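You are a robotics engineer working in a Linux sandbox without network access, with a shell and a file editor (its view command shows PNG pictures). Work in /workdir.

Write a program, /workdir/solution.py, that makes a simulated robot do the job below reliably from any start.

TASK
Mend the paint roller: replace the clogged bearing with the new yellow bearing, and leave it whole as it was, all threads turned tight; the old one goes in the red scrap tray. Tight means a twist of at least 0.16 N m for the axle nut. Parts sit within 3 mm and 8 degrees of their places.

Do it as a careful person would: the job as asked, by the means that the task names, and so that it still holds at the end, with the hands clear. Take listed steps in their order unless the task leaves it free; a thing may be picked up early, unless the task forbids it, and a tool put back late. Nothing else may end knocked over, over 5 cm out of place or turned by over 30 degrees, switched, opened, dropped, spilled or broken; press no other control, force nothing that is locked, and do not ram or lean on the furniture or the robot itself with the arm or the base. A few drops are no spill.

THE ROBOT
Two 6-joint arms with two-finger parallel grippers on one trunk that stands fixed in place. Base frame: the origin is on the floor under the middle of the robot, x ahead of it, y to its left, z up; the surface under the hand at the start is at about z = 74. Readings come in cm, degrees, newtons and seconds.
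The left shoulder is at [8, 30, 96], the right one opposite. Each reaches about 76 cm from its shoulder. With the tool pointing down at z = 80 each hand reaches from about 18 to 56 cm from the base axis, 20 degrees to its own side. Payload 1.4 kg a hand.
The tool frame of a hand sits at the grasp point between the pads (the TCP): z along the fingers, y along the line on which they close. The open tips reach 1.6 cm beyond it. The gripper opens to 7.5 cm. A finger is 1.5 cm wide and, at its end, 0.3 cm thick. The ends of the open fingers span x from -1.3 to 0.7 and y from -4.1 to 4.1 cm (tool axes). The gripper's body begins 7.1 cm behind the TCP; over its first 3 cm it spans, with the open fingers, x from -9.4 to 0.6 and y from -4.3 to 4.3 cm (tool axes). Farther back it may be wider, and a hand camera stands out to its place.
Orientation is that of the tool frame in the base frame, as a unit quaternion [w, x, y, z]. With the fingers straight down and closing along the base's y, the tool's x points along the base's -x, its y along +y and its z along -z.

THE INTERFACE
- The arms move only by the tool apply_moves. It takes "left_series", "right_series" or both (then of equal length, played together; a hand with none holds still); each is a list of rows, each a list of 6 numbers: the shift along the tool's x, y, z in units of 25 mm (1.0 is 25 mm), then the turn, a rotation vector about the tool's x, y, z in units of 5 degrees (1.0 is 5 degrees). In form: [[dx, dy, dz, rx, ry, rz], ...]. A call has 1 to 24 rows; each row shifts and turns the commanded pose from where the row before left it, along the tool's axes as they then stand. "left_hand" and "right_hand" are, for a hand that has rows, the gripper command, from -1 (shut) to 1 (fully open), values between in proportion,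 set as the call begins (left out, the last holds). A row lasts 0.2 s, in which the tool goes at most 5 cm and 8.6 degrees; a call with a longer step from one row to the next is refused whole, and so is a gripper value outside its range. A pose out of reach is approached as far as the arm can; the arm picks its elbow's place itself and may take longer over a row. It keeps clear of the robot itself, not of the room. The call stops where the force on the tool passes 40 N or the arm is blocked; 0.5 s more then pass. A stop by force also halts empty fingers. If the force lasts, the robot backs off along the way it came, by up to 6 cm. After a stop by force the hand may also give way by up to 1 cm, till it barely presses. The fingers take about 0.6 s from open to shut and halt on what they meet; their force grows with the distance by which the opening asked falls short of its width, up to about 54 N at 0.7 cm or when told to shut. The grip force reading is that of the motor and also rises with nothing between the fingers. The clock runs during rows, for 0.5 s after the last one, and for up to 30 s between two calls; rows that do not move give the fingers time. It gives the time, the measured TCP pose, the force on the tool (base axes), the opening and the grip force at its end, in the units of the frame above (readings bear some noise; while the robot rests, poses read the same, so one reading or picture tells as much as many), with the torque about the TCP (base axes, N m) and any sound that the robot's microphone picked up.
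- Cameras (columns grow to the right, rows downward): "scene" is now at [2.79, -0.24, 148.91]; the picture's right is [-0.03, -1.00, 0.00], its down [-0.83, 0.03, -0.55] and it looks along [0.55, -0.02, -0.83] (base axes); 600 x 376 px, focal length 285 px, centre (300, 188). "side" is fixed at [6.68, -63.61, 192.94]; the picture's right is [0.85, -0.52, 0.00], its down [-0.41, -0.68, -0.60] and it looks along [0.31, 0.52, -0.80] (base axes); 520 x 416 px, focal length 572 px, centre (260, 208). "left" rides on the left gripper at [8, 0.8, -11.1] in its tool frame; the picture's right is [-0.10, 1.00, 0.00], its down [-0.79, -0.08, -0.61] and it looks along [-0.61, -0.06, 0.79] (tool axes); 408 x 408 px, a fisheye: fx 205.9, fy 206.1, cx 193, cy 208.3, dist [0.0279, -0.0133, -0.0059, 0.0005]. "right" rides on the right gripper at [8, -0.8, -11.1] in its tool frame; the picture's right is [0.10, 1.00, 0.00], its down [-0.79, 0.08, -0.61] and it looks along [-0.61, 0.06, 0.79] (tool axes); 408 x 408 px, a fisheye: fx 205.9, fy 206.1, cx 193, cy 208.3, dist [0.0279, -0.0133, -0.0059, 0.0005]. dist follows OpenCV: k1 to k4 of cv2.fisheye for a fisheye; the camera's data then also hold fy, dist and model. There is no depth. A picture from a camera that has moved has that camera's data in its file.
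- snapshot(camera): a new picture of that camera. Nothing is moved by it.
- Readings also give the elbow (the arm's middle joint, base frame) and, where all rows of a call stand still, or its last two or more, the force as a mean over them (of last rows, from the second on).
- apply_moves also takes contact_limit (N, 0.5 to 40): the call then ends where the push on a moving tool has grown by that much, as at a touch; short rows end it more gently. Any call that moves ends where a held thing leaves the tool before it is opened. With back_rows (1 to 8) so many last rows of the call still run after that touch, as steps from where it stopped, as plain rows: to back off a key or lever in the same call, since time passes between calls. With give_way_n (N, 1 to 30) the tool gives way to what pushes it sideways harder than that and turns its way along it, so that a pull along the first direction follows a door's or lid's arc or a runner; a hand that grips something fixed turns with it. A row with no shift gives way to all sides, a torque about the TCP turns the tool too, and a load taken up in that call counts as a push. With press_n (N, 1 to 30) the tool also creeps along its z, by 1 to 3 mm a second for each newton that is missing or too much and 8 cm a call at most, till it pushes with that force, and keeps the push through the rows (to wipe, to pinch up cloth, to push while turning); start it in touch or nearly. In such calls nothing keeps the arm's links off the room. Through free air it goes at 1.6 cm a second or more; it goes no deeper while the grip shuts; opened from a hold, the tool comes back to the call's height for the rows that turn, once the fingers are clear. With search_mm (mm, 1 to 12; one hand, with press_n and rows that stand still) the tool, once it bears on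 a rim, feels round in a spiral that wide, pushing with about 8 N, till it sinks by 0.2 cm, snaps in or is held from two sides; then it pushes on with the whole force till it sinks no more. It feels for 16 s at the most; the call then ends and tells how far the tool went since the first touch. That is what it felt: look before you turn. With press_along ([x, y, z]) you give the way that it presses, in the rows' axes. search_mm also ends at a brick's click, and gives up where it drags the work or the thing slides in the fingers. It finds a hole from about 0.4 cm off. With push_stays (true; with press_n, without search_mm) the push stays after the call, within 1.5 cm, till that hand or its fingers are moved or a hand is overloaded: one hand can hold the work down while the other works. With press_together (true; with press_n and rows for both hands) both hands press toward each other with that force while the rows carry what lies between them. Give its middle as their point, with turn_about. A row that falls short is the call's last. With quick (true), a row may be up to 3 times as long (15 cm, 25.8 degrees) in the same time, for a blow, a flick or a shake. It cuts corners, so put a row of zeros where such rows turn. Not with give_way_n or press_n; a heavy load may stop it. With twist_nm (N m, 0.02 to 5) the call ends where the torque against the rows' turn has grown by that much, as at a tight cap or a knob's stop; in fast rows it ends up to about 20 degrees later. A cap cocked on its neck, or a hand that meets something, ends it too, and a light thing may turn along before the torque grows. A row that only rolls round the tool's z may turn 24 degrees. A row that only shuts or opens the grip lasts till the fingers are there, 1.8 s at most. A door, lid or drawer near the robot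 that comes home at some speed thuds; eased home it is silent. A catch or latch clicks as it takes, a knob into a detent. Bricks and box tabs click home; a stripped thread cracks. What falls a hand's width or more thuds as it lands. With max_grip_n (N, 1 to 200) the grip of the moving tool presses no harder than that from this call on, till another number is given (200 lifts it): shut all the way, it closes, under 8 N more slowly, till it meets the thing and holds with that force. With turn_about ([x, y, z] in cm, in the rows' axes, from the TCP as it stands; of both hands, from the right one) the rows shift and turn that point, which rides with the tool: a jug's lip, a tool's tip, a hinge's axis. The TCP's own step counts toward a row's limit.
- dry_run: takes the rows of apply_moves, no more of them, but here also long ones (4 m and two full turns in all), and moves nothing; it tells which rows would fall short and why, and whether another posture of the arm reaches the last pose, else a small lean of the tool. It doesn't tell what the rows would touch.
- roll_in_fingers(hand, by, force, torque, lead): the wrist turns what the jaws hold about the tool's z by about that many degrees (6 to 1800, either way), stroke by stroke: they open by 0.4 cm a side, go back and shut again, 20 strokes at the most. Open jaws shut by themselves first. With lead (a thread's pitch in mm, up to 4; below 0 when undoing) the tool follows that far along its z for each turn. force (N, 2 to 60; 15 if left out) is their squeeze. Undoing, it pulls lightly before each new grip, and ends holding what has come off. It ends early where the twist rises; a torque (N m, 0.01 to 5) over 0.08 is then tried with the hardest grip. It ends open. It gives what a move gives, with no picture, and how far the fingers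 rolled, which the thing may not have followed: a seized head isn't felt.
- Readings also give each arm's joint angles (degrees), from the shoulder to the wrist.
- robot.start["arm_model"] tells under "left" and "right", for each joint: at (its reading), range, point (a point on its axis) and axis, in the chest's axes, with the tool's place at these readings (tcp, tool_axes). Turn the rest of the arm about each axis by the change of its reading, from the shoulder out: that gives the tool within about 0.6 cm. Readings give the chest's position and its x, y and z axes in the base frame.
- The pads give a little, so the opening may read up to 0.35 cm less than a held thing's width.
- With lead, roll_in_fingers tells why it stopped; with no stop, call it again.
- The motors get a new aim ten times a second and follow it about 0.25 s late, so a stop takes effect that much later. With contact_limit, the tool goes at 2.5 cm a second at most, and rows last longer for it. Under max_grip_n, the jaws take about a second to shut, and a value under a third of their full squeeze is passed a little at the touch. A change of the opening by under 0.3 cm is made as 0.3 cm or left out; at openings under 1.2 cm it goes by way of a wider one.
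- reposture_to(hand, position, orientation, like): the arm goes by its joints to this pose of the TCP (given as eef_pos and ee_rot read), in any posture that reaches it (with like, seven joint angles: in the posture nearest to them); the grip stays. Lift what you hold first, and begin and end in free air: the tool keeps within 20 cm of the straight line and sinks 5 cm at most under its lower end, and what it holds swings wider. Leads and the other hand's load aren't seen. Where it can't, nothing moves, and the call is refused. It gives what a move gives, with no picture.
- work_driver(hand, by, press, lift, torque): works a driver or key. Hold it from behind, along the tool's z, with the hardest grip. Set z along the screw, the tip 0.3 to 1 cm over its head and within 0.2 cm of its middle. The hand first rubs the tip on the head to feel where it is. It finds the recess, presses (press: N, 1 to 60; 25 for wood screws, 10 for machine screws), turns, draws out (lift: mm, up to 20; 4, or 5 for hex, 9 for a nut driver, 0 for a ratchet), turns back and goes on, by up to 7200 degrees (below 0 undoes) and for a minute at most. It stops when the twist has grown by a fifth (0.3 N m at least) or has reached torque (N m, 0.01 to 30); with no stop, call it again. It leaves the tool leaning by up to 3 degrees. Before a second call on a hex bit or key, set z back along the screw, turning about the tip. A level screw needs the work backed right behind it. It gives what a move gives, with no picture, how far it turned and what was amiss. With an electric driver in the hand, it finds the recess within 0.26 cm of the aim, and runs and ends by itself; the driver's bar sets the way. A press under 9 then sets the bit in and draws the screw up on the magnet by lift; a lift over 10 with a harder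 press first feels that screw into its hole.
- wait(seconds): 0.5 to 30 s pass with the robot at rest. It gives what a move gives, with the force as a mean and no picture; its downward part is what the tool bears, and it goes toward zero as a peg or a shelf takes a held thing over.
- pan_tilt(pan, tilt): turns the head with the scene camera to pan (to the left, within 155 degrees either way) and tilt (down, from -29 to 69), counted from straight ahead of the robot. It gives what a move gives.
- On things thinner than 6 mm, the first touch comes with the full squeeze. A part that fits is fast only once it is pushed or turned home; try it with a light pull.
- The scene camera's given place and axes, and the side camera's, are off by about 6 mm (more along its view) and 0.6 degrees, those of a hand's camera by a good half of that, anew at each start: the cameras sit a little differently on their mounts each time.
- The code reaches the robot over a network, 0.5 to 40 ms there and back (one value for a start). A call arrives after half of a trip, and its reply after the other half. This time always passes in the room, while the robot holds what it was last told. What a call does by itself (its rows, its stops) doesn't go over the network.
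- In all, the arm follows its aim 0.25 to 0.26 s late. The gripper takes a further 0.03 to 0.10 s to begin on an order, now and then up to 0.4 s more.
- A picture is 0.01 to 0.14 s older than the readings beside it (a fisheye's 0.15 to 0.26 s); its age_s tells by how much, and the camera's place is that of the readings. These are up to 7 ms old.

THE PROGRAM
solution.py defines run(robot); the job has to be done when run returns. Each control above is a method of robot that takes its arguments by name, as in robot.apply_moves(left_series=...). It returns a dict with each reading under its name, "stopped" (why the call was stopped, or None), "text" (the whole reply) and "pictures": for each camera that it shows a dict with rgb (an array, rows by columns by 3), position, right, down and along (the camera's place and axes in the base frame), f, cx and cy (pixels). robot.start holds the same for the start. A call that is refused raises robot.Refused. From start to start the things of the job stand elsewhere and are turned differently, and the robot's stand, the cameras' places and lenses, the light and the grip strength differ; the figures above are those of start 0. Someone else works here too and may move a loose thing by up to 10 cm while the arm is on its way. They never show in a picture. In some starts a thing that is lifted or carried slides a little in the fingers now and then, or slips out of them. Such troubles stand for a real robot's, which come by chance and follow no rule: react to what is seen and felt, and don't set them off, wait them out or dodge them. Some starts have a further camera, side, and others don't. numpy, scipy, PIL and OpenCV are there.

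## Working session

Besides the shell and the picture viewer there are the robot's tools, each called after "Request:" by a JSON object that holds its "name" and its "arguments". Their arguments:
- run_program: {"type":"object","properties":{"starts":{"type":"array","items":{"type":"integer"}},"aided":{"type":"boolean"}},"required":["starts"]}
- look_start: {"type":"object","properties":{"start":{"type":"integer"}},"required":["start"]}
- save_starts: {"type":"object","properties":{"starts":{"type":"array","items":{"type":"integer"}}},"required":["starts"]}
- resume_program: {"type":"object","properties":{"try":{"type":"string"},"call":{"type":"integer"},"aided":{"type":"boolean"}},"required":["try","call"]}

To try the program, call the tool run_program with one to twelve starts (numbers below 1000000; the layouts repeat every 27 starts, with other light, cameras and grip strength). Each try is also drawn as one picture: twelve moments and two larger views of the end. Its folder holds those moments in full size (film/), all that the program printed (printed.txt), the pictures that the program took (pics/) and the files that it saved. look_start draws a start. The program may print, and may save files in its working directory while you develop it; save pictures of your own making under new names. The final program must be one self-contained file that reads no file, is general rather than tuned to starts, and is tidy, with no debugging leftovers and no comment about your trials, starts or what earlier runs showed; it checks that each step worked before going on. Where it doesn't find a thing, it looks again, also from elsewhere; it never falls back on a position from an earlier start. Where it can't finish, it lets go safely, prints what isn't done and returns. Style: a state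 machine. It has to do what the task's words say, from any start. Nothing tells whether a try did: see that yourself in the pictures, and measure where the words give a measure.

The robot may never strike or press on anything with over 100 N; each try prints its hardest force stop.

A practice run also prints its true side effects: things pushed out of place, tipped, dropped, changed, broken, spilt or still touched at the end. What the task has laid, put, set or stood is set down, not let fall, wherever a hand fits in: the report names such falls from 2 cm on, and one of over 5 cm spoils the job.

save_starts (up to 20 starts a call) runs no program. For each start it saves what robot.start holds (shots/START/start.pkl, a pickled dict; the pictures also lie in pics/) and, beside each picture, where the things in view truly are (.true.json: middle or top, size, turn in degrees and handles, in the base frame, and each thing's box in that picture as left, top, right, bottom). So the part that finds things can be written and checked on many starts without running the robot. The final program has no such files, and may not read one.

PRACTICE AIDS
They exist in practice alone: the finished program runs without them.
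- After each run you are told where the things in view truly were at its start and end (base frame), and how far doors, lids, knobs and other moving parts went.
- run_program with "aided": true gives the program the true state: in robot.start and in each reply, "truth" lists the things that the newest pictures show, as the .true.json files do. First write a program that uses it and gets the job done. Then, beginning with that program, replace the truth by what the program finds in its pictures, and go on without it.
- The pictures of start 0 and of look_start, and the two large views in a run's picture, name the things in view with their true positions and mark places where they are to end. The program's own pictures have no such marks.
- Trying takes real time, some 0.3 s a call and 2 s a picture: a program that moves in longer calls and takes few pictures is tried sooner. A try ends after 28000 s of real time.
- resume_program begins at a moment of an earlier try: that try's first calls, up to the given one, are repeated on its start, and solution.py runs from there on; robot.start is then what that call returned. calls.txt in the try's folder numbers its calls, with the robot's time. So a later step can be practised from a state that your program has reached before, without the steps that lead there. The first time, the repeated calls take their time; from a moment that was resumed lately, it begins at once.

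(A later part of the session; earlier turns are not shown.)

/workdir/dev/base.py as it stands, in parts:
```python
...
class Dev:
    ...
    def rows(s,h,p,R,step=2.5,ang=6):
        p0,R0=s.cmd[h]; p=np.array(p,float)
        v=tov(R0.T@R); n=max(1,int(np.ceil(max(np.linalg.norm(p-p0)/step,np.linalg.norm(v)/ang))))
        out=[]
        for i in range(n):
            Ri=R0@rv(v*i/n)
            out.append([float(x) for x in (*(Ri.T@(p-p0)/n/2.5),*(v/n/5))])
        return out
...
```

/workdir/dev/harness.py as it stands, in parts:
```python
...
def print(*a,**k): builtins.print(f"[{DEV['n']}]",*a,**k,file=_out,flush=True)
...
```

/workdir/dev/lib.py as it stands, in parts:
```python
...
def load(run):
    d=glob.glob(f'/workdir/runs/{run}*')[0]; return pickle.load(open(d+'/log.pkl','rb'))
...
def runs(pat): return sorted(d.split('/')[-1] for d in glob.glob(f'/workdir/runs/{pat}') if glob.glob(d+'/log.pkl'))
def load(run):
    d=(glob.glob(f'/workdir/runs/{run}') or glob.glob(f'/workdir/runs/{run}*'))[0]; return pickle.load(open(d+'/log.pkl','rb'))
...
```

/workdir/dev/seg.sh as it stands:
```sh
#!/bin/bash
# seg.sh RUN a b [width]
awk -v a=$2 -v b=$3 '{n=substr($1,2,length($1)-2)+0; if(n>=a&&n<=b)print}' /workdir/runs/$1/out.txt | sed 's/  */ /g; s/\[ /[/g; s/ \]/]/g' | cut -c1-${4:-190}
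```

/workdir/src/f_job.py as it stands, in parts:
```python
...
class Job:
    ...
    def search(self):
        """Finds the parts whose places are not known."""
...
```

```bash
cd /workdir && dev/seg.sh 027_start22 550 830 | grep -v "travel\|align\|settle\|fit end" | cut -c1-150 | sed 's/after turn_wrist tcp/tw/' | awk '!/^\[[0-9]*\] tw/ || (NR%2==0) || 1' | head -150
```

```text
[552] fit nut [-0.09 0.01 15.67] tilt 0.5 moved [-0. 0. 0.01] agree 1.00 col 0.98 | err [-0.2 0.11 0.02] tilt 0 foot 15.6
[555] fit nut [-0.2 0.03 14.87] tilt 0.8 moved [-0.01 -0. 0.01] agree 1.00 col 1.00 | err [-0.19 0.02 0.12] tilt 0 foot 14.8
[555] after tap part [-0.18 0.03 14.84] lag [0. 1.1 0. -0.1 -0.1 -0.1] F [-4.5, -0.3, 1.8] T [-0.02, -0.12, 0.03] w 2.52 16.2
[555] = tap 14.87
[555] = slip_over [-0.1 -0.01]
[555] screw_on
[557] after shut tcp [-0.4 0.01 16.82] lag [0. 1.1 0. -0.1 -0.1 -0.1] F [-2.7, 0.2, 2.3] T [-0.04, -0.05, 0.01] w 2.48 45.7
[558] tw [-0.2 0.21 16.86] lag [0.3 -0.5 0.4 0.5 -0.5 -0.6] F [4.3, 0.4, 1.5] T [0.09, 0.1, 0.05] w 2.44 43.8
[560] fit nut [-0.1 0.02 14.72] tilt 0.0 moved [-0.02 -0.03 0.01] agree 1.00 col 1.00 | err [-0.1 0.02 -0.03] tilt 0 foot 14.8
[560] fit nut [-0.09 -0.01 14.69] tilt 0.0 moved [-0.07 0.05 -0.02] agree 1.00 col 1.00 | err [-0.09 -0.01 -0.06] tilt 0 foot 14.8
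[560] = measure_nut 0.72
[562] tw [0.07 -0.3 17.48] lag [-0.3 -0.5 -0.3 0.6 0.6 0.3] F [0.0, 0.1, -2.0] T [-0.05, -0.06, -0.09] w 3.84 0.0
[566] after shut tcp [-0.17 -0.27 16.73] lag [0. -0.6 -0.2 -0.3 -0.3 0.3] F [1.0, 0.8, 0.9] T [-0.01, -0.03, -0.01] w 2.54 46.6
[567] tw [-0.21 0.23 16.66] lag [0.4 -0.5 0. 0.6 -0.7 -0.6] F [0.6, 0.6, 0.6] T [0.09, -0.08, 0.07] w 2.52 44.9
[569] tw [0.06 -0.21 17.35] lag [-0.2 -0.6 -0.4 0.7 0.6 0.7] F [0.4, -0.2, -1.9] T [-0.05, -0.06, -0.04] w 3.82 0.1
[577] after shut tcp [-0.15 -0.15 16.74] lag [0.1 0.2 -0.1 -0.1 -0.2 -0.] F [-0.1, -0.1, 0.4] T [0.06, -0.09, -0.02] w 2.58 46.8
[578] STOPPED stopped in row 6 (left hand): the torque grew by the amount asked; the commanded pose is now the measured one
[578] tighten
[582] fit nut [-0.04 0.01 14.65] tilt 0.1 moved [0.01 -0.01 0.] agree 0.86 col 0.99 | err [-0.04 0.01 -0.1] tilt 0 foot 14.7
[582] fit nut [-0.04 0.01 14.65] tilt 0.0 moved [-0.04 0.04 -0.] agree 0.86 col 0.99 | err [-0.04 0.01 -0.1] tilt 0 foot 14.7
[582] = measure_nut 0.65
[584] tw [0.12 -0.07 17.53] lag [0.4 0.6 -0. -0.5 -0.2 -0.6] F [-1.7, 0.7, 0.5] T [0.06, 0.01, 0.09] w 3.89 0.1
[588] after shut tcp [-0.13 -0.2 16.81] lag [0.1 0.1 -0.2 0.1 0. -0.] F [-1.6, -0.5, 0.3] T [-0.04, -0.13, 0.0] w 2.48 47.7
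[589] tw [-0.08 -0.08 16.78] lag [0.2 0.3 0.2 -0.4 0. -0.5] F [-0.5, 0.8, 0.3] T [0.14, 0.15, 0.01] w 2.44 45.0
[590] tw [-0.08 -0.16 16.78] lag [0.2 0.3 0.2 -0.4 -0.2 -1.] F [0.8, -0.3, 1.4] T [0.03, 0.14, 0.05] w 2.44 45.6
[591] tw [-0.08 -0.18 16.77] lag [0.3 0.3 0.2 -0.4 -0.1 -0.7] F [-3.1, 0.1, 0.8] T [0.03, 0.08, 0.09] w 2.44 45.3
[592] tw [-0.07 -0.18 16.79] lag [0.3 0.3 0.3 -0.4 -0.1 -0.9] F [1.5, 1.3, 0.8] T [-0.01, 0.09, 0.07] w 2.44 45.5
[593] tw [-0.08 -0.17 16.77] lag [0.3 0.3 0.3 -0.4 -0.1 -0.9] F [-2.7, 0.5, -0.6] T [0.05, 0.09, 0.1] w 2.44 44.9
[594] tw [-0.07 -0.17 16.78] lag [0.4 0.3 0.3 -0.4 -0.1 -1.] F [0.2, 1.1, 1.5] T [0.1, 0.13, 0.07] w 2.44 44.9
[595] tw [-0.07 -0.17 16.79] lag [0.3 0.3 0.3 -0.4 0. -0.6] F [1.1, 0.2, 2.0] T [0.07, 0.11, 0.09] w 2.44 45.3
[596] tw [-0.07 -0.17 16.79] lag [0.3 0.3 0.3 -0.4 -0.1 -0.7] F [-0.5, 1.2, 1.1] T [-0.01, 0.04, 0.04] w 2.44 44.7
[597] tw [-0.07 -0.16 16.78] lag [0.4 0.3 0.3 -0.4 0.1 -0.7] F [-0.4, 0.4, 0.8] T [0.08, 0.1, 0.1] w 2.44 45.3
[598] tw [-0.07 -0.17 16.77] lag [0.3 0.3 0.4 -0.4 -0.1 -0.9] F [-3.3, 1.0, -0.1] T [-0.05, 0.06, 0.09] w 2.42 45.0
[599] tw [-0.08 -0.17 16.77] lag [0.3 0.3 0.3 -0.4 -0. -1.] F [-1.0, 0.6, 0.0] T [0.04, 0.13, 0.09] w 2.42 45.3
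[600] tw [-0.07 -0.15 16.78] lag [0.4 0.3 0.4 -0.5 -0. -1.] F [-3.3, -0.1, -1.0] T [0.06, 0.05, 0.07] w 2.42 45.1
[601] tw [-0.07 -0.15 16.79] lag [0.3 0.3 0.4 -0.4 -0. -0.7] F [-1.9, 0.0, 0.3] T [0.05, 0.17, 0.06] w 2.42 44.8
[602] tw [-0.07 -0.15 16.79] lag [0.3 0.3 0.4 -0.5 -0.1 -0.7] F [0.6, 1.2, 2.6] T [-0.05, 0.13, 0.07] w 2.42 44.7
[603] tw [-0.07 -0.15 16.78] lag [0.3 0.3 0.4 -0.5 -0.1 -0.7] F [-1.5, 0.9, 0.5] T [0.06, 0.12, 0.05] w 2.42 44.4
[604] tw [-0.07 -0.15 16.78] lag [0.2 0.3 0.4 -0.4 -0.2 -1.] F [-0.6, 0.2, 0.3] T [-0.08, 0.03, 0.09] w 2.42 44.6
[605] tw [-0.07 -0.15 16.78] lag [0.3 0.3 0.4 -0.5 -0.1 -1.] F [-1.4, -0.1, -0.1] T [0.05, 0.09, 0.09] w 2.42 45.1
[606] tw [-0.07 -0.12 16.78] lag [0.4 0.3 0.4 -0.5 -0. -1.] F [-0.9, -0.7, -0.2] T [0.25, 0.24, 0.09] w 2.42 44.7
[607] tw [-0.06 -0.14 16.78] lag [0.3 0.3 0.4 -0.4 -0. -1.] F [-0.3, 0.6, 0.2] T [0.18, 0.08, 0.1] w 2.42 44.7
[608] tw [-0.06 -0.16 16.78] lag [0.3 0.3 0.4 -0.4 0. -0.7] F [-1.1, 0.0, 0.3] T [0.1, 0.11, 0.11] w 2.42 44.4
[609] tw [-0.06 -0.13 16.78] lag [0.3 0.3 0.4 -0.4 -0. -0.8] F [2.0, 0.8, 2.7] T [0.22, 0.2, 0.08] w 2.42 44.5
[610] tw [-0.06 -0.15 16.77] lag [0.3 0.3 0.4 -0.4 -0. -0.8] F [-1.9, -0.2, 1.4] T [0.09, -0.03, 0.08] w 2.42 44.6
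[611] tw [-0.06 -0.14 16.77] lag [0.3 0.3 0.4 -0.3 -0.1 -0.8] F [-2.2, 0.4, 0.4] T [0.01, -0.06, 0.08] w 2.42 44.2
[612] tw [-0.06 -0.15 16.78] lag [0.3 0.3 0.4 -0.3 -0. -0.9] F [-0.8, -0.7, 1.7] T [0.03, -0.06, 0.12] w 2.42 44.4
[613] tw [-0.06 -0.15 16.78] lag [0.3 0.3 0.4 -0.2 0. -0.9] F [0.9, -0.4, 1.9] T [0.06, -0.04, 0.11] w 2.42 44.8
[614] tw [-0.05 -0.14 16.78] lag [0.2 0.3 0.4 -0.1 -0.2 -1.] F [1.2, 0.8, 3.0] T [-0.04, -0.03, 0.11] w 2.42 44.6
[615] tw [-0.05 -0.15 16.78] lag [0.3 0.3 0.4 -0. -0. -1.1] F [1.8, 0.1, 1.8] T [0.04, -0.02, 0.09] w 2.42 44.3
[616] tw [-0.06 -0.15 16.78] lag [0.2 0.2 0.4 0.1 -0.2 -1.2] F [0.1, 1.0, 0.7] T [-0.06, -0.06, 0.07] w 2.42 43.8
[617] tw [-0.06 -0.15 16.78] lag [0.2 0.3 0.4 0.3 -0.1 -1.] F [-0.9, 0.7, 0.8] T [-0.05, -0.07, 0.07] w 2.42 45.1
[618] tw [-0.06 -0.17 16.76] lag [0.2 0.2 0.4 0.5 -0. -1.] F [1.9, 0.7, 2.5] T [-0.12, 0.06, 0.09] w 2.42 44.4
[619] tw [-0.05 -0.16 16.77] lag [0.2 0.2 0.4 0.6 -0. -1.] F [1.4, 0.1, 1.7] T [0.0, 0.01, 0.1] w 2.42 44.1
[620] tw [-0.06 -0.14 16.77] lag [0.3 0.2 0.4 0.6 0.1 -0.9] F [1.4, 0.6, 1.5] T [0.04, -0.02, 0.05] w 2.42 44.6
[621] tw [-0.05 -0.16 16.77] lag [0.2 0.2 0.4 0.6 -0.1 -1.1] F [1.5, 1.4, 1.2] T [-0.05, -0.02, 0.1] w 2.42 44.3
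[622] tw [-0.05 -0.16 16.77] lag [0.3 0.2 0.4 0.6 0.1 -1.1] F [1.1, 0.7, 1.5] T [0.06, 0.0, 0.06] w 2.42 44.2
[623] tw [-0.05 -0.16 16.77] lag [0.2 0.2 0.4 0.6 -0. -1.3] F [3.5, 1.9, 3.2] T [-0.11, 0.02, 0.09] w 2.42 44.9
[624] tw [-0.05 -0.16 16.77] lag [0.2 0.2 0.4 0.6 -0. -1.1] F [1.3, 1.5, 1.8] T [-0.07, -0.02, 0.08] w 2.42 44.0
[625] tw [-0.06 -0.14 16.77] lag [0.2 0.2 0.4 0.6 -0.1 -1.] F [0.3, 0.3, 2.0] T [-0.06, 0.02, 0.1] w 2.42 44.5
[626] tw [-0.05 -0.13 16.77] lag [0.3 0.2 0.3 0.6 0.1 -0.9] F [2.3, 0.5, 1.9] T [0.08, 0.02, 0.07] w 2.42 43.6
[627] tw [-0.04 -0.16 16.75] lag [0.2 0.2 0.3 0.7 -0. -1.] F [1.3, 0.1, 2.4] T [-0.04, -0.02, 0.07] w 2.42 44.6
[627] let_go nut [-0.04 0.01 14.65]
[629] screw_on
[629] approach nut
[633] fit nut [-0.08 0.01 14.65] tilt 0.1 moved [-0.08 0.03 0.] agree 0.92 col 1.00 | err [-0.08 0.01 0.] tilt 0 foot 14.7
[637] fit nut [-0.1 0.01 14.66] tilt 0.1 moved [-0.1 0.01 0.01] agree 0.89 col 1.00 | err [-0.1 0.01 0.01] tilt 0 foot 14.7
[646] = approach True
[648] tw [-0.16 -0.38 17.23] lag [-0.1 -0.6 -0.1 0.5 1.2 0.6] F [1.9, -0.7, -0.4] T [-0.02, 0.0, -0.08] w 3.8 0.1
[657] after shut tcp [-0.13 -0.29 16.7] lag [0.2 0. -0.1 -0. -0. 0.] F [-2.1, -0.6, -0.4] T [0.03, -0.15, -0.02] w 2.56 46.5
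[658] tw [-0.09 -0.14 16.64] lag [0.2 -0.5 0.1 0.8 0.2 -0.9] F [1.3, -0.6, -0.4] T [0.12, -0.13, 0.04] w 2.56 46.1
[660] fit nut [-0.1 0.04 14.62] tilt 0.0 moved [-0. -0.02 0.03] agree 0.95 col 1.00 | err [-0.1 0.04 -0.03] tilt 0 foot 14.6
[660] fit nut [-0.09 0.01 14.58] tilt 0.0 moved [-0.06 0.06 -0.02] agree 0.95 col 1.00 | err [-0.09 0.01 -0.07] tilt 0 foot 14.6
[660] = measure_nut 0.62
[662] tw [0.17 -0.32 17.41] lag [-0.2 -0.6 -0.2 0.6 1. 0.4] F [-1.1, -1.0, -1.5] T [-0.03, -0.08, -0.11] w 3.86 0.0
[677] after shut tcp [-0.11 -0.26 16.72] lag [0.1 -0. -0.1 -0.2 -0. 0.1] F [-0.3, 0.7, -0.6] T [-0.02, 0.01, -0.01] w 2.56 47.5
[678] STOPPED stopped in row 3 (left hand): the torque grew by the amount asked; the commanded pose is now the measured one
[678] tighten
[682] fit nut [-0.01 -0.03 14.6] tilt 0.1 moved [0.01 -0.02 -0.] agree 0.88 col 0.99 | err [-0.01 -0.03 -0.05] tilt 0 foot 14.6
[682] fit nut [-0.01 -0.04 14.61] tilt 0.0 moved [-0.01 -0.01 0.01] agree 0.89 col 0.99 | err [-0.01 -0.04 -0.04] tilt 0 foot 14.6
[682] = measure_nut 0.6
[684] tw [-0.11 -0.09 17.27] lag [0.3 0.3 0.4 -0.6 -0.6 -0.8] F [-2.6, 0.0, 0.6] T [0.06, 0.03, 0.04] w 3.86 0.1
[688] after shut tcp [-0.18 -0.16 16.65] lag [0.1 -0.3 -0.1 -0.1 -0.2 0.1] F [-0.5, 0.9, 0.8] T [-0.04, -0.08, 0.0] w 2.46 45.3
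[689] tw [-0.18 -0.09 16.65] lag [0. -0.5 0.1 -0.7 -0.7 -1.1] F [2.0, 0.6, -1.3] T [0.02, 0.09, 0.06] w 2.46 45.0
[690] tw [-0.18 -0.14 16.64] lag [0.1 -0.5 0.1 -0.7 -0.7 -1.1] F [-0.5, 0.0, -1.2] T [0.04, 0.06, 0.07] w 2.46 45.5
[691] tw [-0.18 -0.15 16.65] lag [0.2 -0.5 0.1 -0.7 -0.7 -1.1] F [1.6, 0.7, 0.5] T [0.04, -0.01, 0.07] w 2.46 45.5
[692] tw [-0.18 -0.14 16.64] lag [0.3 -0.5 0.1 -0.6 -0.5 -0.9] F [2.7, 0.3, 0.2] T [0.11, 0.03, 0.1] w 2.44 44.8
[693] tw [-0.18 -0.14 16.64] lag [0.3 -0.5 0.1 -0.6 -0.5 -1.] F [0.7, -0.1, 0.7] T [0.13, 0.03, 0.1] w 2.44 45.0
[694] tw [-0.18 -0.15 16.64] lag [0.2 -0.4 0.1 -0.6 -0.7 -1.1] F [2.3, 1.0, -0.3] T [0.02, 0.1, 0.12] w 2.44 44.7
[695] tw [-0.18 -0.13 16.63] lag [0.3 -0.4 0.1 -0.6 -0.6 -1.] F [1.8, 0.7, 0.0] T [0.04, 0.07, 0.12] w 2.44 44.6
[696] tw [-0.18 -0.12 16.64] lag [0.3 -0.4 0.1 -0.6 -0.6 -1.1] F [1.1, -0.2, 1.3] T [0.15, 0.07, 0.1] w 2.44 44.7
[697] tw [-0.18 -0.12 16.64] lag [0.3 -0.4 0.1 -0.6 -0.6 -0.9] F [2.3, -0.5, 0.7] T [0.21, 0.06, 0.07] w 2.44 45.1
[698] tw [-0.18 -0.13 16.64] lag [0.2 -0.4 0.1 -0.6 -0.8 -1.] F [2.5, 0.6, 0.6] T [0.01, 0.05, 0.09] w 2.44 44.4
[699] tw [-0.18 -0.12 16.64] lag [0.2 -0.4 0.1 -0.6 -0.7 -1.] F [1.2, 0.4, 0.0] T [0.14, 0.05, 0.12] w 2.44 44.4
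[700] tw [-0.18 -0.12 16.64] lag [0.2 -0.4 0.1 -0.6 -0.7 -1.2] F [1.7, 1.7, -0.1] T [0.0, 0.11, 0.08] w 2.44 44.7
[701] tw [-0.2 -0.14 16.65] lag [0.2 -0.3 0. -0.6 -0.7 -1.3] F [2.1, 1.3, -0.5] T [-0.03, 0.1, 0.08] w 2.44 44.0
[702] tw [-0.2 -0.12 16.65] lag [0.2 -0.4 0.1 -0.6 -0.7 -1.2] F [2.1, 0.7, -0.2] T [0.07, 0.03, 0.12] w 2.44 44.7
[703] tw [-0.2 -0.12 16.65] lag [0.2 -0.4 0. -0.6 -0.7 -1.2] F [1.7, 0.8, 0.6] T [0.07, 0.09, 0.12] w 2.44 44.1
[704] tw [-0.2 -0.11 16.65] lag [0.2 -0.4 0.1 -0.6 -0.6 -0.9] F [2.0, 0.1, -0.1] T [0.14, 0.08, 0.09] w 2.44 44.5
[705] tw [-0.2 -0.1 16.64] lag [0.2 -0.4 0. -0.5 -0.7 -1.] F [1.1, -0.2, 0.4] T [0.17, 0.09, 0.11] w 2.44 44.7
[706] tw [-0.2 -0.12 16.65] lag [0.2 -0.3 0. -0.5 -0.7 -1.1] F [1.9, 0.5, 0.2] T [-0.01, 0.06, 0.11] w 2.44 44.4
[707] tw [-0.2 -0.11 16.65] lag [0.2 -0.3 0. -0.5 -0.8 -1.2] F [2.6, 0.6, 0.2] T [0.02, 0.12, 0.06] w 2.44 44.0
[708] tw [-0.2 -0.11 16.65] lag [0.2 -0.3 0. -0.5 -0.7 -1.3] F [2.0, 1.0, -0.1] T [0.06, 0.07, 0.1] w 2.44 44.2
[709] tw [-0.2 -0.09 16.64] lag [0.2 -0.3 -0. -0.5 -0.7 -1.2] F [2.5, -0.3, 0.1] T [0.11, 0.1, 0.07] w 2.44 43.8
[710] tw [-0.2 -0.09 16.64] lag [0.2 -0.3 -0. -0.5 -0.6 -1.1] F [2.5, 1.2, 0.6] T [0.02, 0.07, 0.13] w 2.44 44.2
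[711] tw [-0.2 -0.09 16.65] lag [0.2 -0.3 -0. -0.4 -0.7 -1.2] F [1.5, 0.5, 0.2] T [0.04, 0.05, 0.09] w 2.44 44.4
[712] tw [-0.2 -0.07 16.63] lag [0.3 -0.4 0. -0.4 -0.6 -1.2] F [-2.7, -0.2, -0.2] T [0.16, -0.06, 0.12] w 2.44 44.8
[713] tw [-0.21 -0.06 16.64] lag [0.3 -0.3 0. -0.3 -0.6 -1.2] F [-0.4, -0.1, 0.5] T [0.12, -0.01, 0.06] w 2.44 43.9
[714] tw [-0.19 -0.07 16.64] lag [0.2 -0.4 0. -0.2 -0.6 -1.2] F [-0.2, 0.5, -0.6] T [0.0, -0.06, 0.09] w 2.44 44.1
[715] tw [-0.2 -0.06 16.65] lag [0.2 -0.3 -0. -0.1 -0.7 -1.3] F [1.7, 0.4, 0.8] T [0.04, -0.06, 0.08] w 2.44 43.9
[716] tw [-0.19 -0.06 16.66] lag [0.3 -0.3 -0. 0.1 -0.7 -1.3] F [2.6, 0.6, 0.2] T [0.05, 0.02, 0.11] w 2.44 44.2
[717] tw [-0.2 -0.06 16.63] lag [0.2 -0.4 -0. 0.2 -0.6 -1.1] F [-0.8, 0.7, -0.1] T [0.11, -0.11, 0.05] w 2.44 43.9
[718] tw [-0.2 -0.06 16.64] lag [0.3 -0.4 0. 0.4 -0.6 -1.2] F [0.4, 0.9, -0.3] T [0.09, -0.04, 0.07] w 2.44 44.4
[719] tw [-0.19 -0.05 16.66] lag [0.3 -0.3 -0. 0.6 -0.6 -1.1] F [3.6, 0.7, -0.4] T [0.13, -0.06, 0.03] w 2.44 44.1
[720] tw [-0.2 -0.04 16.65] lag [0.2 -0.3 -0.1 0.6 -0.6 -1.2] F [2.3, -0.2, 0.1] T [0.08, -0.01, 0.11] w 2.44 44.0
[721] tw [-0.18 -0.02 16.64] lag [0.3 -0.4 -0. 0.6 -0.7 -1.3] F [2.8, 0.2, 0.3] T [0.17, -0.04, 0.09] w 2.44 43.7
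[722] tw [-0.17 -0.04 16.62] lag [0.2 -0.4 -0. 0.6 -0.6 -0.9] F [0.3, 0.5, 0.2] T [0.09, -0.08, 0.06] w 2.44 44.0
[723] tw [-0.17 -0.04 16.63] lag [0.2 -0.4 -0. 0.6 -0.6 -1.1] F [1.6, 0.3, 0.2] T [0.03, -0.07, 0.11] w 2.44 43.9
[724] tw [-0.17 -0.02 16.62] lag [0.2 -0.4 -0. 0.6 -0.6 -1.1] F [0.9, 0.6, -0.4] T [0.14, -0.04, 0.12] w 2.44 44.3
[725] tw [-0.17 -0.03 16.63] lag [0.2 -0.4 -0. 0.6 -0.7 -1.2] F [0.8, -0.2, 0.0] T [0.06, -0.1, 0.08] w 2.44 44.2
[726] tw [-0.17 -0.03 16.63] lag [0.2 -0.4 -0. 0.6 -0.7 -1.2] F [-0.1, 1.5, -0.5] T [0.06, -0.1, 0.09] w 2.44 44.1
[727] tw [-0.16 -0.02 16.63] lag [0.2 -0.4 -0.1 0.7 -0.7 -1.1] F [-0.6, 1.2, -0.4] T [0.07, -0.13, 0.07] w 2.44 43.9
[727] let_go nut [-0.01 -0.04 14.6]
[729] screw_on
[729] approach nut
[733] fit nut [-0.13 0.01 14.6] tilt 0.1 moved [-0.12 0.02 0.] agree 0.97 col 1.00 | err [-0.13 0.01 -0.05] tilt 0 foot 14.6
[737] fit nut [-0.12 0.03 14.59] tilt 0.1 moved [-0.1 0.03 -0.01] agree 0.88 col 1.00 | err [-0.12 0.03 -0.06] tilt 0 foot 14.6
[741] = approach True
[743] tw [0.04 -0.32 17.3] lag [-0.3 -0.7 -0.4 0.6 0.8 0.1] F [-0.8, -0.2, -1.5] T [-0.07, -0.05, -0.04] w 3.82 0.0
[753] after shut tcp [-0.16 -0.21 16.66] lag [0.1 -0. -0.2 0.1 -0.1 -0.1] F [-0.6, 1.0, -0.2] T [-0.03, -0.03, -0.01] w 2.54 46.5
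[754] tw [-0.05 -0.19 16.55] lag [-0.1 0.2 0.4 0.7 -0.1 -1.4] F [1.6, -0.7, 3.8] T [0.11, -0.26, 0.06] w 2.54 45.2
[756] fit nut [-0.1 0.04 14.53] tilt 0.0 moved [-0.01 -0.02 -0.01] agree 0.90 col 1.00 | err [-0.1 0.04 -0.02] tilt 0 foot 14.6
[756] fit nut [-0.09 0.02 14.51] tilt 0.0 moved [-0.07 0.07 -0.02] agree 0.90 col 1.00 | err [-0.09 0.02 -0.04] tilt 0 foot 14.6
[756] = measure_nut 0.53
[758] tw [-0. -0.26 17.16] lag [-0.2 -0.4 -0.3 0.4 0.7 0.2] F [-0.6, -1.4, -2.8] T [-0.04, -0.1, 0.0] w 3.84 0.0
[765] after shut tcp [-0.16 -0.21 16.59] lag [0.1 0. -0.2 -0.1 -0.2 0.1] F [0.3, -0.5, -0.2] T [0.03, 0.0, 0.0] w 2.58 47.8
[766] STOPPED stopped in row 5 (left hand): the torque grew by the amount asked; the commanded pose is now the measured one
[766] tighten
[770] fit nut [-0.03 0.01 14.5] tilt 0.1 moved [0.01 -0.01 -0.04] agree 0.92 col 0.99 | err [-0.03 0.01 -0.05] tilt 0 foot 14.6
[770] fit nut [-0.03 -0. 14.51] tilt 0.0 moved [-0.03 0.02 -0.] agree 0.90 col 0.99 | err [-0.03 -0. -0.04] tilt 0 foot 14.6
[770] = measure_nut 0.5
[772] tw [-0.11 -0.11 17.25] lag [0.3 -0.2 0.1 -0.8 -0.4 -0.9] F [0.1, 1.2, -0.5] T [0.06, 0.04, 0.1] w 3.89 0.0
[776] after shut tcp [-0.18 -0.15 16.57] lag [0.1 -0.4 -0.1 0.1 0. 0.2] F [0.8, -0.5, 0.8] T [0.01, 0.06, -0.02] w 2.48 44.8
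[777] tw [-0.2 -0.22 16.59] lag [0.2 -0.9 0.6 -0.9 -0.3 -0.8] F [-1.8, 0.6, -0.3] T [0.05, 0.0, 0.02] w 2.46 44.1
[778] tw [-0.22 -0.22 16.6] lag [0.3 -0.9 0.5 -0.9 -0.2 -1.1] F [2.4, -0.1, 0.3] T [0.01, 0.09, 0.04] w 2.44 43.0
[779] tw [-0.23 -0.21 16.59] lag [0.2 -0.9 0.6 -1. -0.3 -1.2] F [1.5, 0.2, -0.8] T [-0.03, 0.08, 0.05] w 2.44 43.6
[780] tw [-0.23 -0.21 16.6] lag [0.2 -0.8 0.5 -0.9 -0.4 -1.] F [3.4, 0.6, -0.3] T [-0.04, 0.11, 0.09] w 2.44 43.1
[781] tw [-0.24 -0.19 16.6] lag [0.3 -0.8 0.5 -0.9 -0.2 -0.9] F [3.2, 0.3, -0.1] T [0.18, 0.19, 0.09] w 2.44 43.5
[782] tw [-0.23 -0.19 16.59] lag [0.2 -0.8 0.5 -0.9 -0.3 -0.9] F [5.1, -0.3, 0.5] T [0.1, 0.35, 0.09] w 2.44 43.5
[783] tw [-0.24 -0.19 16.58] lag [0.2 -0.8 0.5 -0.9 -0.4 -1.] F [2.7, 0.2, 0.8] T [0.05, 0.3, 0.07] w 2.44 43.1
```

```bash
cd /workdir && cat > /tmp/n.py <<'E'
exec(open('/workdir/dev/lib.py').read())
import re
for r in runs(sys.argv[1]):
    L=load(r); txt=open(f'runs/{r}/out.txt').read()
    m=re.search(r'\[(\d+)\] screw_on',txt)
    if not m: continue
    a=int(m.group(1)); b=int(re.search(r'\[(\d+)\] scrap',txt).group(1)); n=0; out=[]; seq=[]
    for x in L['log']:
        if x[0]!='call': continue
        n+=1
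        if not a<n<=b: continue
        k,rep=x[2],x[3]
        if x[1]=='apply_moves':
            side='left' if 'left_series' in k else 'right'; rows=np.array(k[side+'_series']); tz=rep[side+'_ft_torque'][2]
            if 'twist_nm' in k:
                s=rep['stopped']
                out.append(('S%s(%.2f%s)'%(re.search(r'row (\d+)',s).group(1),tz,'L' if 'left the' in s else '') if s else '.%02d'%round(tz*100))+('s' if abs(rows[2%len(rows),5])<1 else ''))
            elif len(rows)<=4 and .1<abs(rows[:,5].sum())<.5 and rep[side+'_finger_force']>30: seq.append(tz); continue
        if seq:
            out.append('T[%d:%s]'%(len(seq),' '.join('%d'%round(100*t) for t in seq[-12:]) if max(seq)>.2 else '%.2f'%max(seq))); seq=[]
        if x[1]=='snapshot':
            t=[t for t in rep.get('truth',[]) if t['name']=='axle nut']
            if t and (not out or not out[-1].startswith('z')): out.append('z%.1f'%(t[0]['foot_top_z'][0]-88.9))
    print(r[-7:],' '.join(out),'\n')
E
python3 /tmp/n.py '027*'
```

```text
start16 .05 z0.8 .10 .10 S4(-0.07) z0.7 T[38:0.13] z0.6 .06 z0.6 .07 .01 .07 z0.4 .14 .10 .12 z0.3 .05 .07 .10s .07s z0.1 .10s .03s .37s S3(0.01)s z0.0 T[1:40] z0.0 

start17 .08 z0.8 .06 .09 .10s z0.6 .06 .03 .06s z0.5 .05 .06 .05 z0.3 .06 S12(-0.03)s z0.2 T[39:0.16] z0.2 .08s .08s z0.2 .09s .11s .17s .09s S22(-0.01)s z0.0 T[11:25 25 19 20 17 8 -5 11 19 26 38] z0.0 

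start18 .12 z0.8 .03 .04 .06 z0.6 .05 .07 S23(-0.03) z0.5 T[39:0.13] z0.4 S7(-0.05) z0.4 T[39:0.13] z0.4 .08 z0.4 S5(-0.04) z0.4 T[39:0.16] z0.3 .11 z0.3 .03 .11 .14s .06s z0.1 .11s .07s .80s S20(0.00L)s z0.0 T[2:30 40] z0.0 

start19 .10 z0.8 .07 .03 S4(-0.04) z0.7 T[39:0.13] z0.6 .11 z0.6 .05 .02 S3(-0.04) z0.5 T[39:0.14] z0.5 .06 z0.4 .09 S3(-0.07) z0.4 T[39:0.15] z0.3 .03 z0.3 .07 S3(0.00)s z0.2 T[39:0.15] z0.2 .07s .05s z0.2 .08s .12s .14s .21s .61s S4(-0.02L)s z0.0 T[11:14 17 14 14 12 8 2 3 17 24 35] z0.0 

start20 .08 z0.8 .02 .06 S4(-0.06) z0.7 T[38:0.16] z0.6 .08 z0.6 S14(-0.07) z0.6 T[39:0.13] z0.5 .05 z0.5 .06 .04 S15(0.00)s z0.4 T[39:0.14] z0.4 .07s .09s z0.3 .07s .10s .10s .07s .13s .04s z0.1 S7(0.00)s z0.1 T[39:0.13] z0.1 .11s .06s z0.1 .07s S1(-0.08L)s z0.0 T[9:8 1 3 1 8 16 20 28 47] z0.0 

start21 .11 z0.8 S3(-0.05) z0.8 T[39:0.13] z0.8 .08 z0.7 .06 S12(-0.05) z0.6 T[39:0.13] z0.6 S3(0.01) z0.6 T[38:0.14] z0.6 .05 z0.5 S5(-0.08) z0.5 T[39:0.13] z0.5 .08 z0.4 S21(-0.11) z0.4 T[39:0.15] z0.4 .05 z0.3 .07 .04 S3(-0.06) z0.2 T[39:0.14] z0.2 .11s .13s z0.1 .17s .07s .07s S21(-0.05)s z0.0 T[2:29 38] z0.0 

start22 .05 z0.8 .07 S6(-0.04) z0.7 T[39:0.12] z0.7 .04 z0.6 S3(-0.03) z0.6 T[39:0.13] z0.6 .06 z0.6 S5(-0.03) z0.6 T[39:0.13] z0.5 S6(-0.05) z0.5 T[39:0.12] z0.5 .08 z0.5 .10 .05 S6(-0.07) z0.3 T[39:0.13] z0.3 .04 z0.3 S5(0.00) z0.3 T[39:0.14] z0.2 S21(-0.02) z0.2 T[39:0.13] z0.2 .10s .08s z0.1 .09s .14s .72s S20(0.02L)s z0.0 T[2:28 41] z0.0 

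start25 .07 z0.8 .06 .02 .10 z0.6 .09 S22(-0.03) z0.5 T[39:0.11] z0.5 S3(-0.01) z0.5 T[39:0.12] z0.5 .05 z0.4 .07 .11s .10s S4(-0.04)s z0.3 T[39:0.15] z0.3 .13s .06s z0.2 .05s .06s .09s .07s .09s .01s z0.1 .14s S11(-0.01)s z0.0 T[6:-5 5 9 18 33 45] z0.0 

start26 .05 z0.8 .03 .04 .06 z0.6 .06 .08 .06 z0.5 .06 S4(-0.09) z0.4 T[39:0.13] z0.4 .04 z0.3 S6(-0.04) z0.3 T[39:0.14] z0.3 .05 z0.2 S3(-0.05)s z0.2 T[38:0.14] z0.2 .08s .07s z0.2 .08s .06s .16s .09s .89s S20(0.00L)s z0.0 T[2:24 41] z0.0 
```

View /workdir/runs/027_start26/film.png

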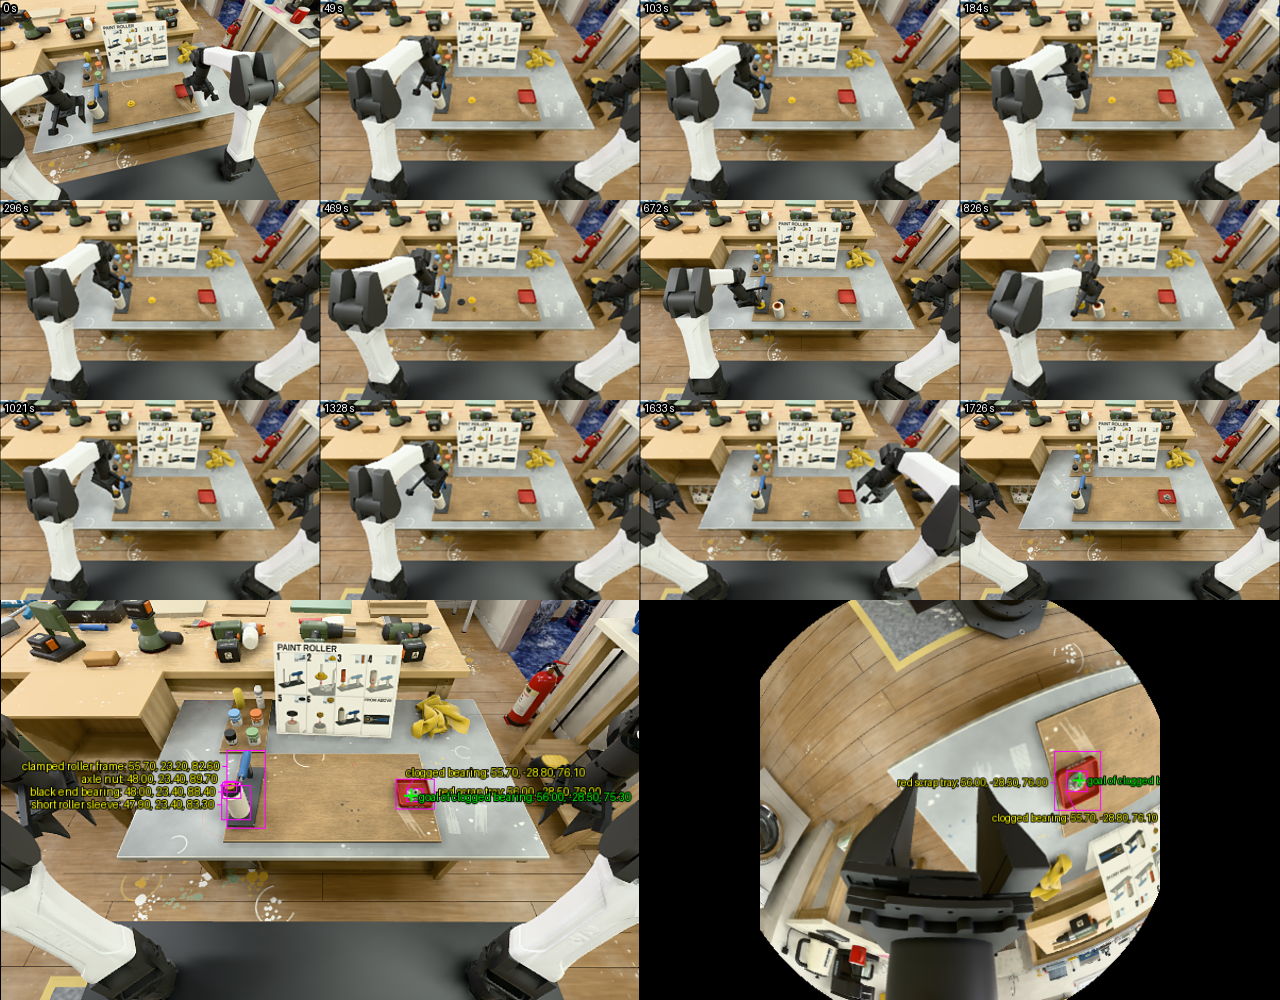

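```bash
cd /workdir && cat > /tmp/c.py <<'E'
exec(open('/workdir/dev/lib.py').read())
for r in runs(sys.argv[1]):
    L=load(r); out=[]; last=np.zeros(3)
    for x in L['log']:
        if x[0]=='look':
            s=x[2]['state'][27:30]
            if np.hypot(*(s-last)[:2])>.13: out.append('%d:(%.2f %.2f %.1f)'%(x[2]['n'],*s)); last=s
    print(r[-7:],' '.join(out))
E
python3 /tmp/c.py '027*'; grep -h "TRUE" runs/027_start26/out.txt runs/027_start19/out.txt | tail -24 | cut -c1-110
```

```text
start16 1087:(0.08 -0.14 -0.1)
start17 813:(0.13 -0.04 -0.0)
start18 205:(0.11 0.08 0.3) 298:(-0.02 0.07 -0.2) 584:(0.14 0.06 0.3) 616:(-0.01 0.03 -0.2) 1021:(0.08 -0.07 -0.1)
start19 1005:(-0.08 0.14 -0.6) 1044:(0.01 0.00 -0.1)
start20 1104:(-0.00 -0.14 -0.2)
start21 309:(-0.14 0.05 0.1) 1112:(0.01 -0.01 0.0)
start22 
start23 
start24 333:(-0.14 -0.01 0.3) 645:(0.03 0.00 0.0)
start25 1027:(0.06 -0.13 -0.0)
start26 1022:(-0.08 0.12 -0.2) 1051:(-0.00 0.00 -0.0) 1082:(-0.09 0.27 -0.7) 1090:(0.01 0.05 -0.4) 1109:(0.13 0.12 -0.5)
start39 371:(-0.14 0.03 0.1) 495:(0.01 0.00 0.1) 730:(0.18 -0.09 -0.1) 741:(0.00 0.00 -0.0) 790:(0.26 -0.13 -0.2) 798:(0.01 -0.00 -0.0) 847:(0.27 -0.15 -0.2) 855:(0.01 -0.00 -0.0) 904:(0.29 -0.15 -0.2) 912:(0.01 -0.00 -0.1) 961:(0.30 -0.15 -0.2) 969:(0.01 -0.01 -0.0) 1018:(0.30 -0.15 -0.2) 1026:(0.01 -0.02 -0.0) 1075:(0.31 -0.15 -0.2) 1083:(0.01 -0.02 -0.0) 1132:(0.30 -0.16 -0.3) 1140:(0.01 -0.02 -0.0) 1189:(0.30 -0.15 -0.2) 1197:(0.01 -0.03 0.0) 1246:(0.30 -0.15 -0.2) 1254:(0.02 -0.03 -0.0) 1303:(0.31 -0.15 -0.2) 1311:(0.01 -0.03 -0.0) 1360:(0.31 -0.15 -0.2)
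[413]    TRUE nut [ -1.1 -19.1   0.7] tilt 0 foot 0.0 | believed [ -1.07 -18.92   0.  ]
[1077]    TRUE clogged bearing [ -3.9 -26.1   0.8] tilt 0 foot 0.0 | believed [ -3.94 -26.13   0.  ]
[1077]    TRUE new bearing [0.  0.4 3.8] tilt 0 foot 3.0 | believed [-0.    0.03  3.  ]
[1077]    TRUE sleeve [-0.1  0.4  8.4] tilt 0 foot 3.5 | believed [-0.07  0.05  3.5 ]
[1077]    TRUE end bearing [ 0.   0.4 13.5] tilt 0 foot 12.9 | believed [-0.18  0.34 12.9 ]
[1077]    TRUE nut [ 0.   0.4 14.8] tilt 0 foot 14.0 | believed [-0.15  0.31 14.01]
[1134]    TRUE clogged bearing [  7.7 -51.8   1.2] tilt 0 foot 0.4 | believed [  7.75 -51.85   0.4 ]
[1134]    TRUE new bearing [0.  0.4 3.8] tilt 0 foot 3.0 | believed [-0.    0.03  3.  ]
[1134]    TRUE sleeve [-0.1  0.4  8.4] tilt 0 foot 3.5 | believed [-0.07  0.05  3.5 ]
[1134]    TRUE end bearing [ 0.   0.4 13.5] tilt 0 foot 12.9 | believed [-0.18  0.34 12.9 ]
[1134]    TRUE nut [ 0.   0.4 14.8] tilt 0 foot 14.0 | believed [-0.11  0.33 14.01]
[1134]    TRUE red scrap tray [  8.  -51.5   1.1]
[1134]    TRUE clamped roller frame [7.7 0.2 7.7]
[949]    TRUE clogged bearing [ -3.9 -27.    0.8] tilt 0 foot 0.0 | believed [ -3.92 -26.88   0.  ]
[949]    TRUE new bearing [-0.1  0.1  3.8] tilt 0 foot 3.0 | believed [-0.04  0.02  3.  ]
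[949]    TRUE sleeve [-0.1  0.   8.4] tilt 0 foot 3.5 | believed [-0.14 -0.    3.5 ]
[949]    TRUE end bearing [ 0.   0.1 13.4] tilt 0 foot 12.9 | believed [-0.1   0.11 12.9 ]
[949]    TRUE nut [ 0.   0.1 15. ] tilt 0 foot 14.2 | believed [-0.1   0.11 14.16]
[1103]    TRUE clogged bearing [  7.9 -52.1   1.2] tilt 0 foot 0.4 | believed [  7.89 -52.04   0.4 ]
[1103]    TRUE new bearing [-0.1  0.3  3.8] tilt 0 foot 3.0 | believed [-0.04  0.02  3.  ]
[1103]    TRUE sleeve [-0.1  0.3  8.4] tilt 0 foot 3.5 | believed [-0.14 -0.    3.5 ]
[1103]    TRUE end bearing [ 0.   0.4 13.4] tilt 0 foot 12.9 | believed [-0.15  0.33 12.9 ]
[1103]    TRUE nut [-0.1  0.3 14.8] tilt 0 foot 14.0 | believed [-0.16  0.27 14.  ]
[1103]    TRUE red scrap tray [  8.  -51.5   1.1]
```

```bash
cd /workdir && cat dev/replay.py dev/freeze.py dev/resume.py; cat dev/x2.py | head -40; ls frozen; head -5 runs/027_start23/calls.txt
```

```text
# replay.py RUN call [call..] : replays a run's own program on its logged replies, freezes the job just before call+1
import sys,pickle,os
exec(open('/workdir/dev/freeze.py').read())
d='/workdir/runs/'+sys.argv[1]; want=sorted(map(int,sys.argv[2:])); L=pickle.load(open(d+'/log.pkl','rb')); calls=[x for x in L['log'] if x[0]=='call']
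os.makedirs('/tmp/rp',exist_ok=True); os.chdir('/tmp/rp'); os.makedirs('/workdir/frozen',exist_ok=True)
G={'__name__':'sol'}; exec(open(d+'/solution.py').read(),G)
class Done(BaseException): pass
class R:
    start=L['start']; n=0
    class Refused(Exception): pass
    def __getattr__(s,name):
        def f(**k):
            x=calls[s.n]; assert x[1]==name,(s.n,name,x[1]); s.n+=1; return x[3]
        return f
r=R(); G['DEV']['B']=G['true_board'](r.start); job=G['Job'](r)
def hook(cls,name):
    f=getattr(cls,name)
    def g(self,*a,**k):
        if r.n in want:
            pickle.dump({'job':freeze(job,G),'start':{k:v for k,v in r.start.items()},'n':r.n},open(f'/workdir/frozen/{sys.argv[1]}_{r.n}.pkl','wb')); print('frozen',r.n,'before',name); want.remove(r.n)
            if not want: raise Done
        return f(self,*a,**k)
    setattr(cls,name,g)
for n in('take_off','lift_off','put_on','screw_on','tighten','scrap','unscrew'): hook(G['Job'],n)
for n in('set_down','align','approach'): hook(G['Hand'],n)
try: job.run()
except Done: pass

# ---- dev: freeze / thaw of the job's state
import pickle, io, types
def freeze(job, G):
    class P(pickle.Pickler):
        def persistent_id(self, o):
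            if o is job.link.robot: return ('robot',)
            if isinstance(o,(type,types.FunctionType)) and G.get(getattr(o,'__name__',''),None) is o and getattr(o,'__module__','')==G['Job'].__module__: return ('g',o.__name__)
    f=io.BytesIO(); reply=job.link.reply
    job.link.reply={k:v for k,v in reply.items() if k not in('pictures','truth')}
    P(f,3).dump(job); job.link.reply=reply; return f.getvalue()
def thaw(data, robot, G):
    class U(pickle.Unpickler):
        def persistent_load(self, p): return robot if p[0]=='robot' else G[p[1]]
    return U(io.BytesIO(data)).load()

def resumed(robot, name):
    F=pickle.load(open(f'/workdir/frozen/{name}.pkl','rb'))
    job=thaw(F['job'],robot,globals()); DEV['B']=true_board(F['start']); DEV['n']=F['n']; DEV['start']=F['start']
    return job
def devsave(robot): pickle.dump({'start':DEV.get('start',robot.start),'log':LOG},open('log.pkl','wb'))
def where(job,*names,cam=None):
    job.link.view(cam or job.hand.side); out={}
    for p in job.bench.parts:
        t=true_of(p)
        if t and p.name in names: out[p.name]=t
    return out
def tell(job,tag,cam=None):
    w=where(job,'sleeve','core',cam=cam)
    if 'core' not in w: w=where(job,'sleeve','core',cam='scene')
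    print('##',tag,' | '.join(f'{k} {v[0]} t{v[1]} foot {v[2]:.1f}' for k,v in w.items())); return w

RIM=np.array([0.05,0,0.665])
def run(robot):
    try:
        job=resumed(robot,'023_start1_242'); h=job.hand; b=job.bench; S=b.sleeve
        h.let_go(upright(0,0,S.seat)); b.stack.remove(b.core); b.parts=[p for p in b.parts]; 
        b.core.pose=None
        def grip(lean=None):
            axes=tool_axes(0,20); return Pose(np.array([0,2.0,10.0])-axes@RIM,axes).inv
        S.grip=grip; S.width=1.55; S.pinch=9.4; S.lean=20; S.leeway=0.1
        op=Hand.opening_for
        Hand.opening_for=lambda self,part: 2.1 if part is S else op(self,part)
        def yaws():
            print('##    yaw',[(t['name'][:14],t['yaw']) for t in DEV['truth'] if any(k in t['name'] for k in('sleeve','core','clogged'))])
        for rep in range(4):
            h.approach(S); tell(job,'around'); h.shut_on(S); h.hold(S); tell(job,'held')
            heading=heading_of(h.pose); place=h.plate.p[:2]
            h.carry(upright(*place,S.seat+3,heading),0.4); h.held_pose(); tell(job,'lifted')
            h.carry(upright(*place,AXLE_TOP+1.5,heading),0.5); b.stack.pop(); h.held_pose(); tell(job,'off')
            h.set_down(job.free_spot(h)); tell(job,'down'); yaws()
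            h.pick_up(S); tell(job,'picked')
            seat=np.r_[place,S.seat]
            heading,score=h.best_heading(seat,h.grip,AXLE_TOP+1.5-S.seat,2.1,h.solids(S,*b.stack)[1:])
            h.travel(upright(*place,AXLE_TOP+1.5,heading)@h.grip.inv); h.held_pose()
            h.align(upright(*place,AXLE_TOP+1.0,heading),0.3,2); h.carry(upright(*place,4.7+1.2,heading)); h.held_pose(); tell(job,'above hub')
            job.slip_over(place,4.7,heading)
            h.carry(upright(*place,S.seat+0.4,heading),0.3); h.align(upright(*place,S.seat+0.3,heading),0.1,2)
            h.carry(upright(*place,S.seat-0.3,heading),0.2); pose=h.held_pose(); tell(job,'seated')
            b.stack.append(S); h.let_go(upright(*pose.p[:2],S.seat)); h.measure(S,h.look()); tell(job,'released'); yaws()
    except Exception: pexc()
    finally: devsave(robot)
023_start1_226.pkl
023_start1_242.pkl
023_start1_285.pkl
1 1.8 s apply_moves
2 4.1 s apply_moves
3 5.8 s apply_moves
4 8.2 s apply_moves
5 9.3 s pan_tilt
```

```bash
cd /workdir && sed -i "s/for n in('take_off','lift_off','put_on','screw_on','tighten','scrap','unscrew')/for n in('take_off','set_aside','seat','slip_over','put_on','screw_on','tighten','scrap','unscrew','regrip_nut')/" dev/replay.py && ls runs/027_start23/ && (time python3 dev/replay.py 027_start23 439) 2>&1 | tail -5; grep -n "^\[9[6-9][0-9]\]\|^\[100[0-9]\]" runs/027_start26/out.txt | grep -v "settle\|fit" | cut -c1-110
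```

```text
calls.txt
film
film.png
log.pkl
out.txt
pics
printed.txt
solution.py
frozen 439 before slip_over

real	0m21.887s
user	0m21.023s
sys	0m0.388s
626:[960]     after turn_wrist tcp [-0.19 -0.   16.25] lag [ 0.3  0.2 -0.2  0.5  0.4 -1.1] F [2.4, -0.7, 1.5] 
627:[961]     after turn_wrist tcp [-0.19 -0.02 16.25] lag [ 0.2  0.2 -0.2  0.5  0.3 -1.3] F [2.7, 0.7, 0.7] T
628:[962]     after turn_wrist tcp [-0.2  -0.01 16.22] lag [ 0.3  0.2 -0.3  0.5  0.5 -1.1] F [2.9, 0.4, 0.9] T
629:[962]  let_go nut [-0.08  0.11 14.18]
630:[964] screw_on
631:[964]  approach nut
632:[965]   travel [-0.23  0.14 18.82]
636:[981]     = approach True
637:[983]     after turn_wrist tcp [-0.18  0.   16.74] lag [-0.1  0.  -0.3  0.3  0.6 -0.3] F [0.5, -1.4, -1.0]
639:[987]     after shut tcp [-0.28 -0.09 16.19] lag [-0.  -0.2 -0.4  0.2  0.6  0.1] F [1.2, -0.6, 0.5] T [-0.
640:[989]     after turn_wrist tcp [-0.23  0.16 16.1 ] lag [ 0.1 -0.3 -0.4  1.  -0.3 -1. ] F [-1.1, 0.5, 0.4] 
644:[991]     = measure_nut 0.14
645:[993]     after turn_wrist tcp [-0.11  0.01 16.95] lag [ 0.  -0.3 -0.5  0.6  0.8  0.3] F [3.3, -0.8, 0.5] 
647:[998]     after shut tcp [-0.18  0.   16.07] lag [ 0.  -0.3 -0.4  0.3  0.1 -0.2] F [0.9, -0.3, 0.7] T [0.0
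648:[1000]     after turn_wrist tcp [-0.19  0.16 16.01] lag [ 0.2 -0.4 -0.2  0.9 -0.3 -1.2] F [0.2, -0.2, -0.3
649:[1002]     after turn_wrist tcp [-0.17  0.02 16.81] lag [ 0.  -0.5 -0.4  0.3  0.7  0.2] F [-0.9, 0.0, -1.4
651:[1007]     after shut tcp [-0.17 -0.06 16.2 ] lag [ 0.1  0.  -0.4  0.   0.   0. ] F [-0.7, 1.0, 0.4] T [0.
652:[1009]     after turn_wrist tcp [-0.19  0.18 16.14] lag [ 0.3 -0.  -0.   0.7  0.1 -1.2] F [3.8, 0.0, 1.5] 
```

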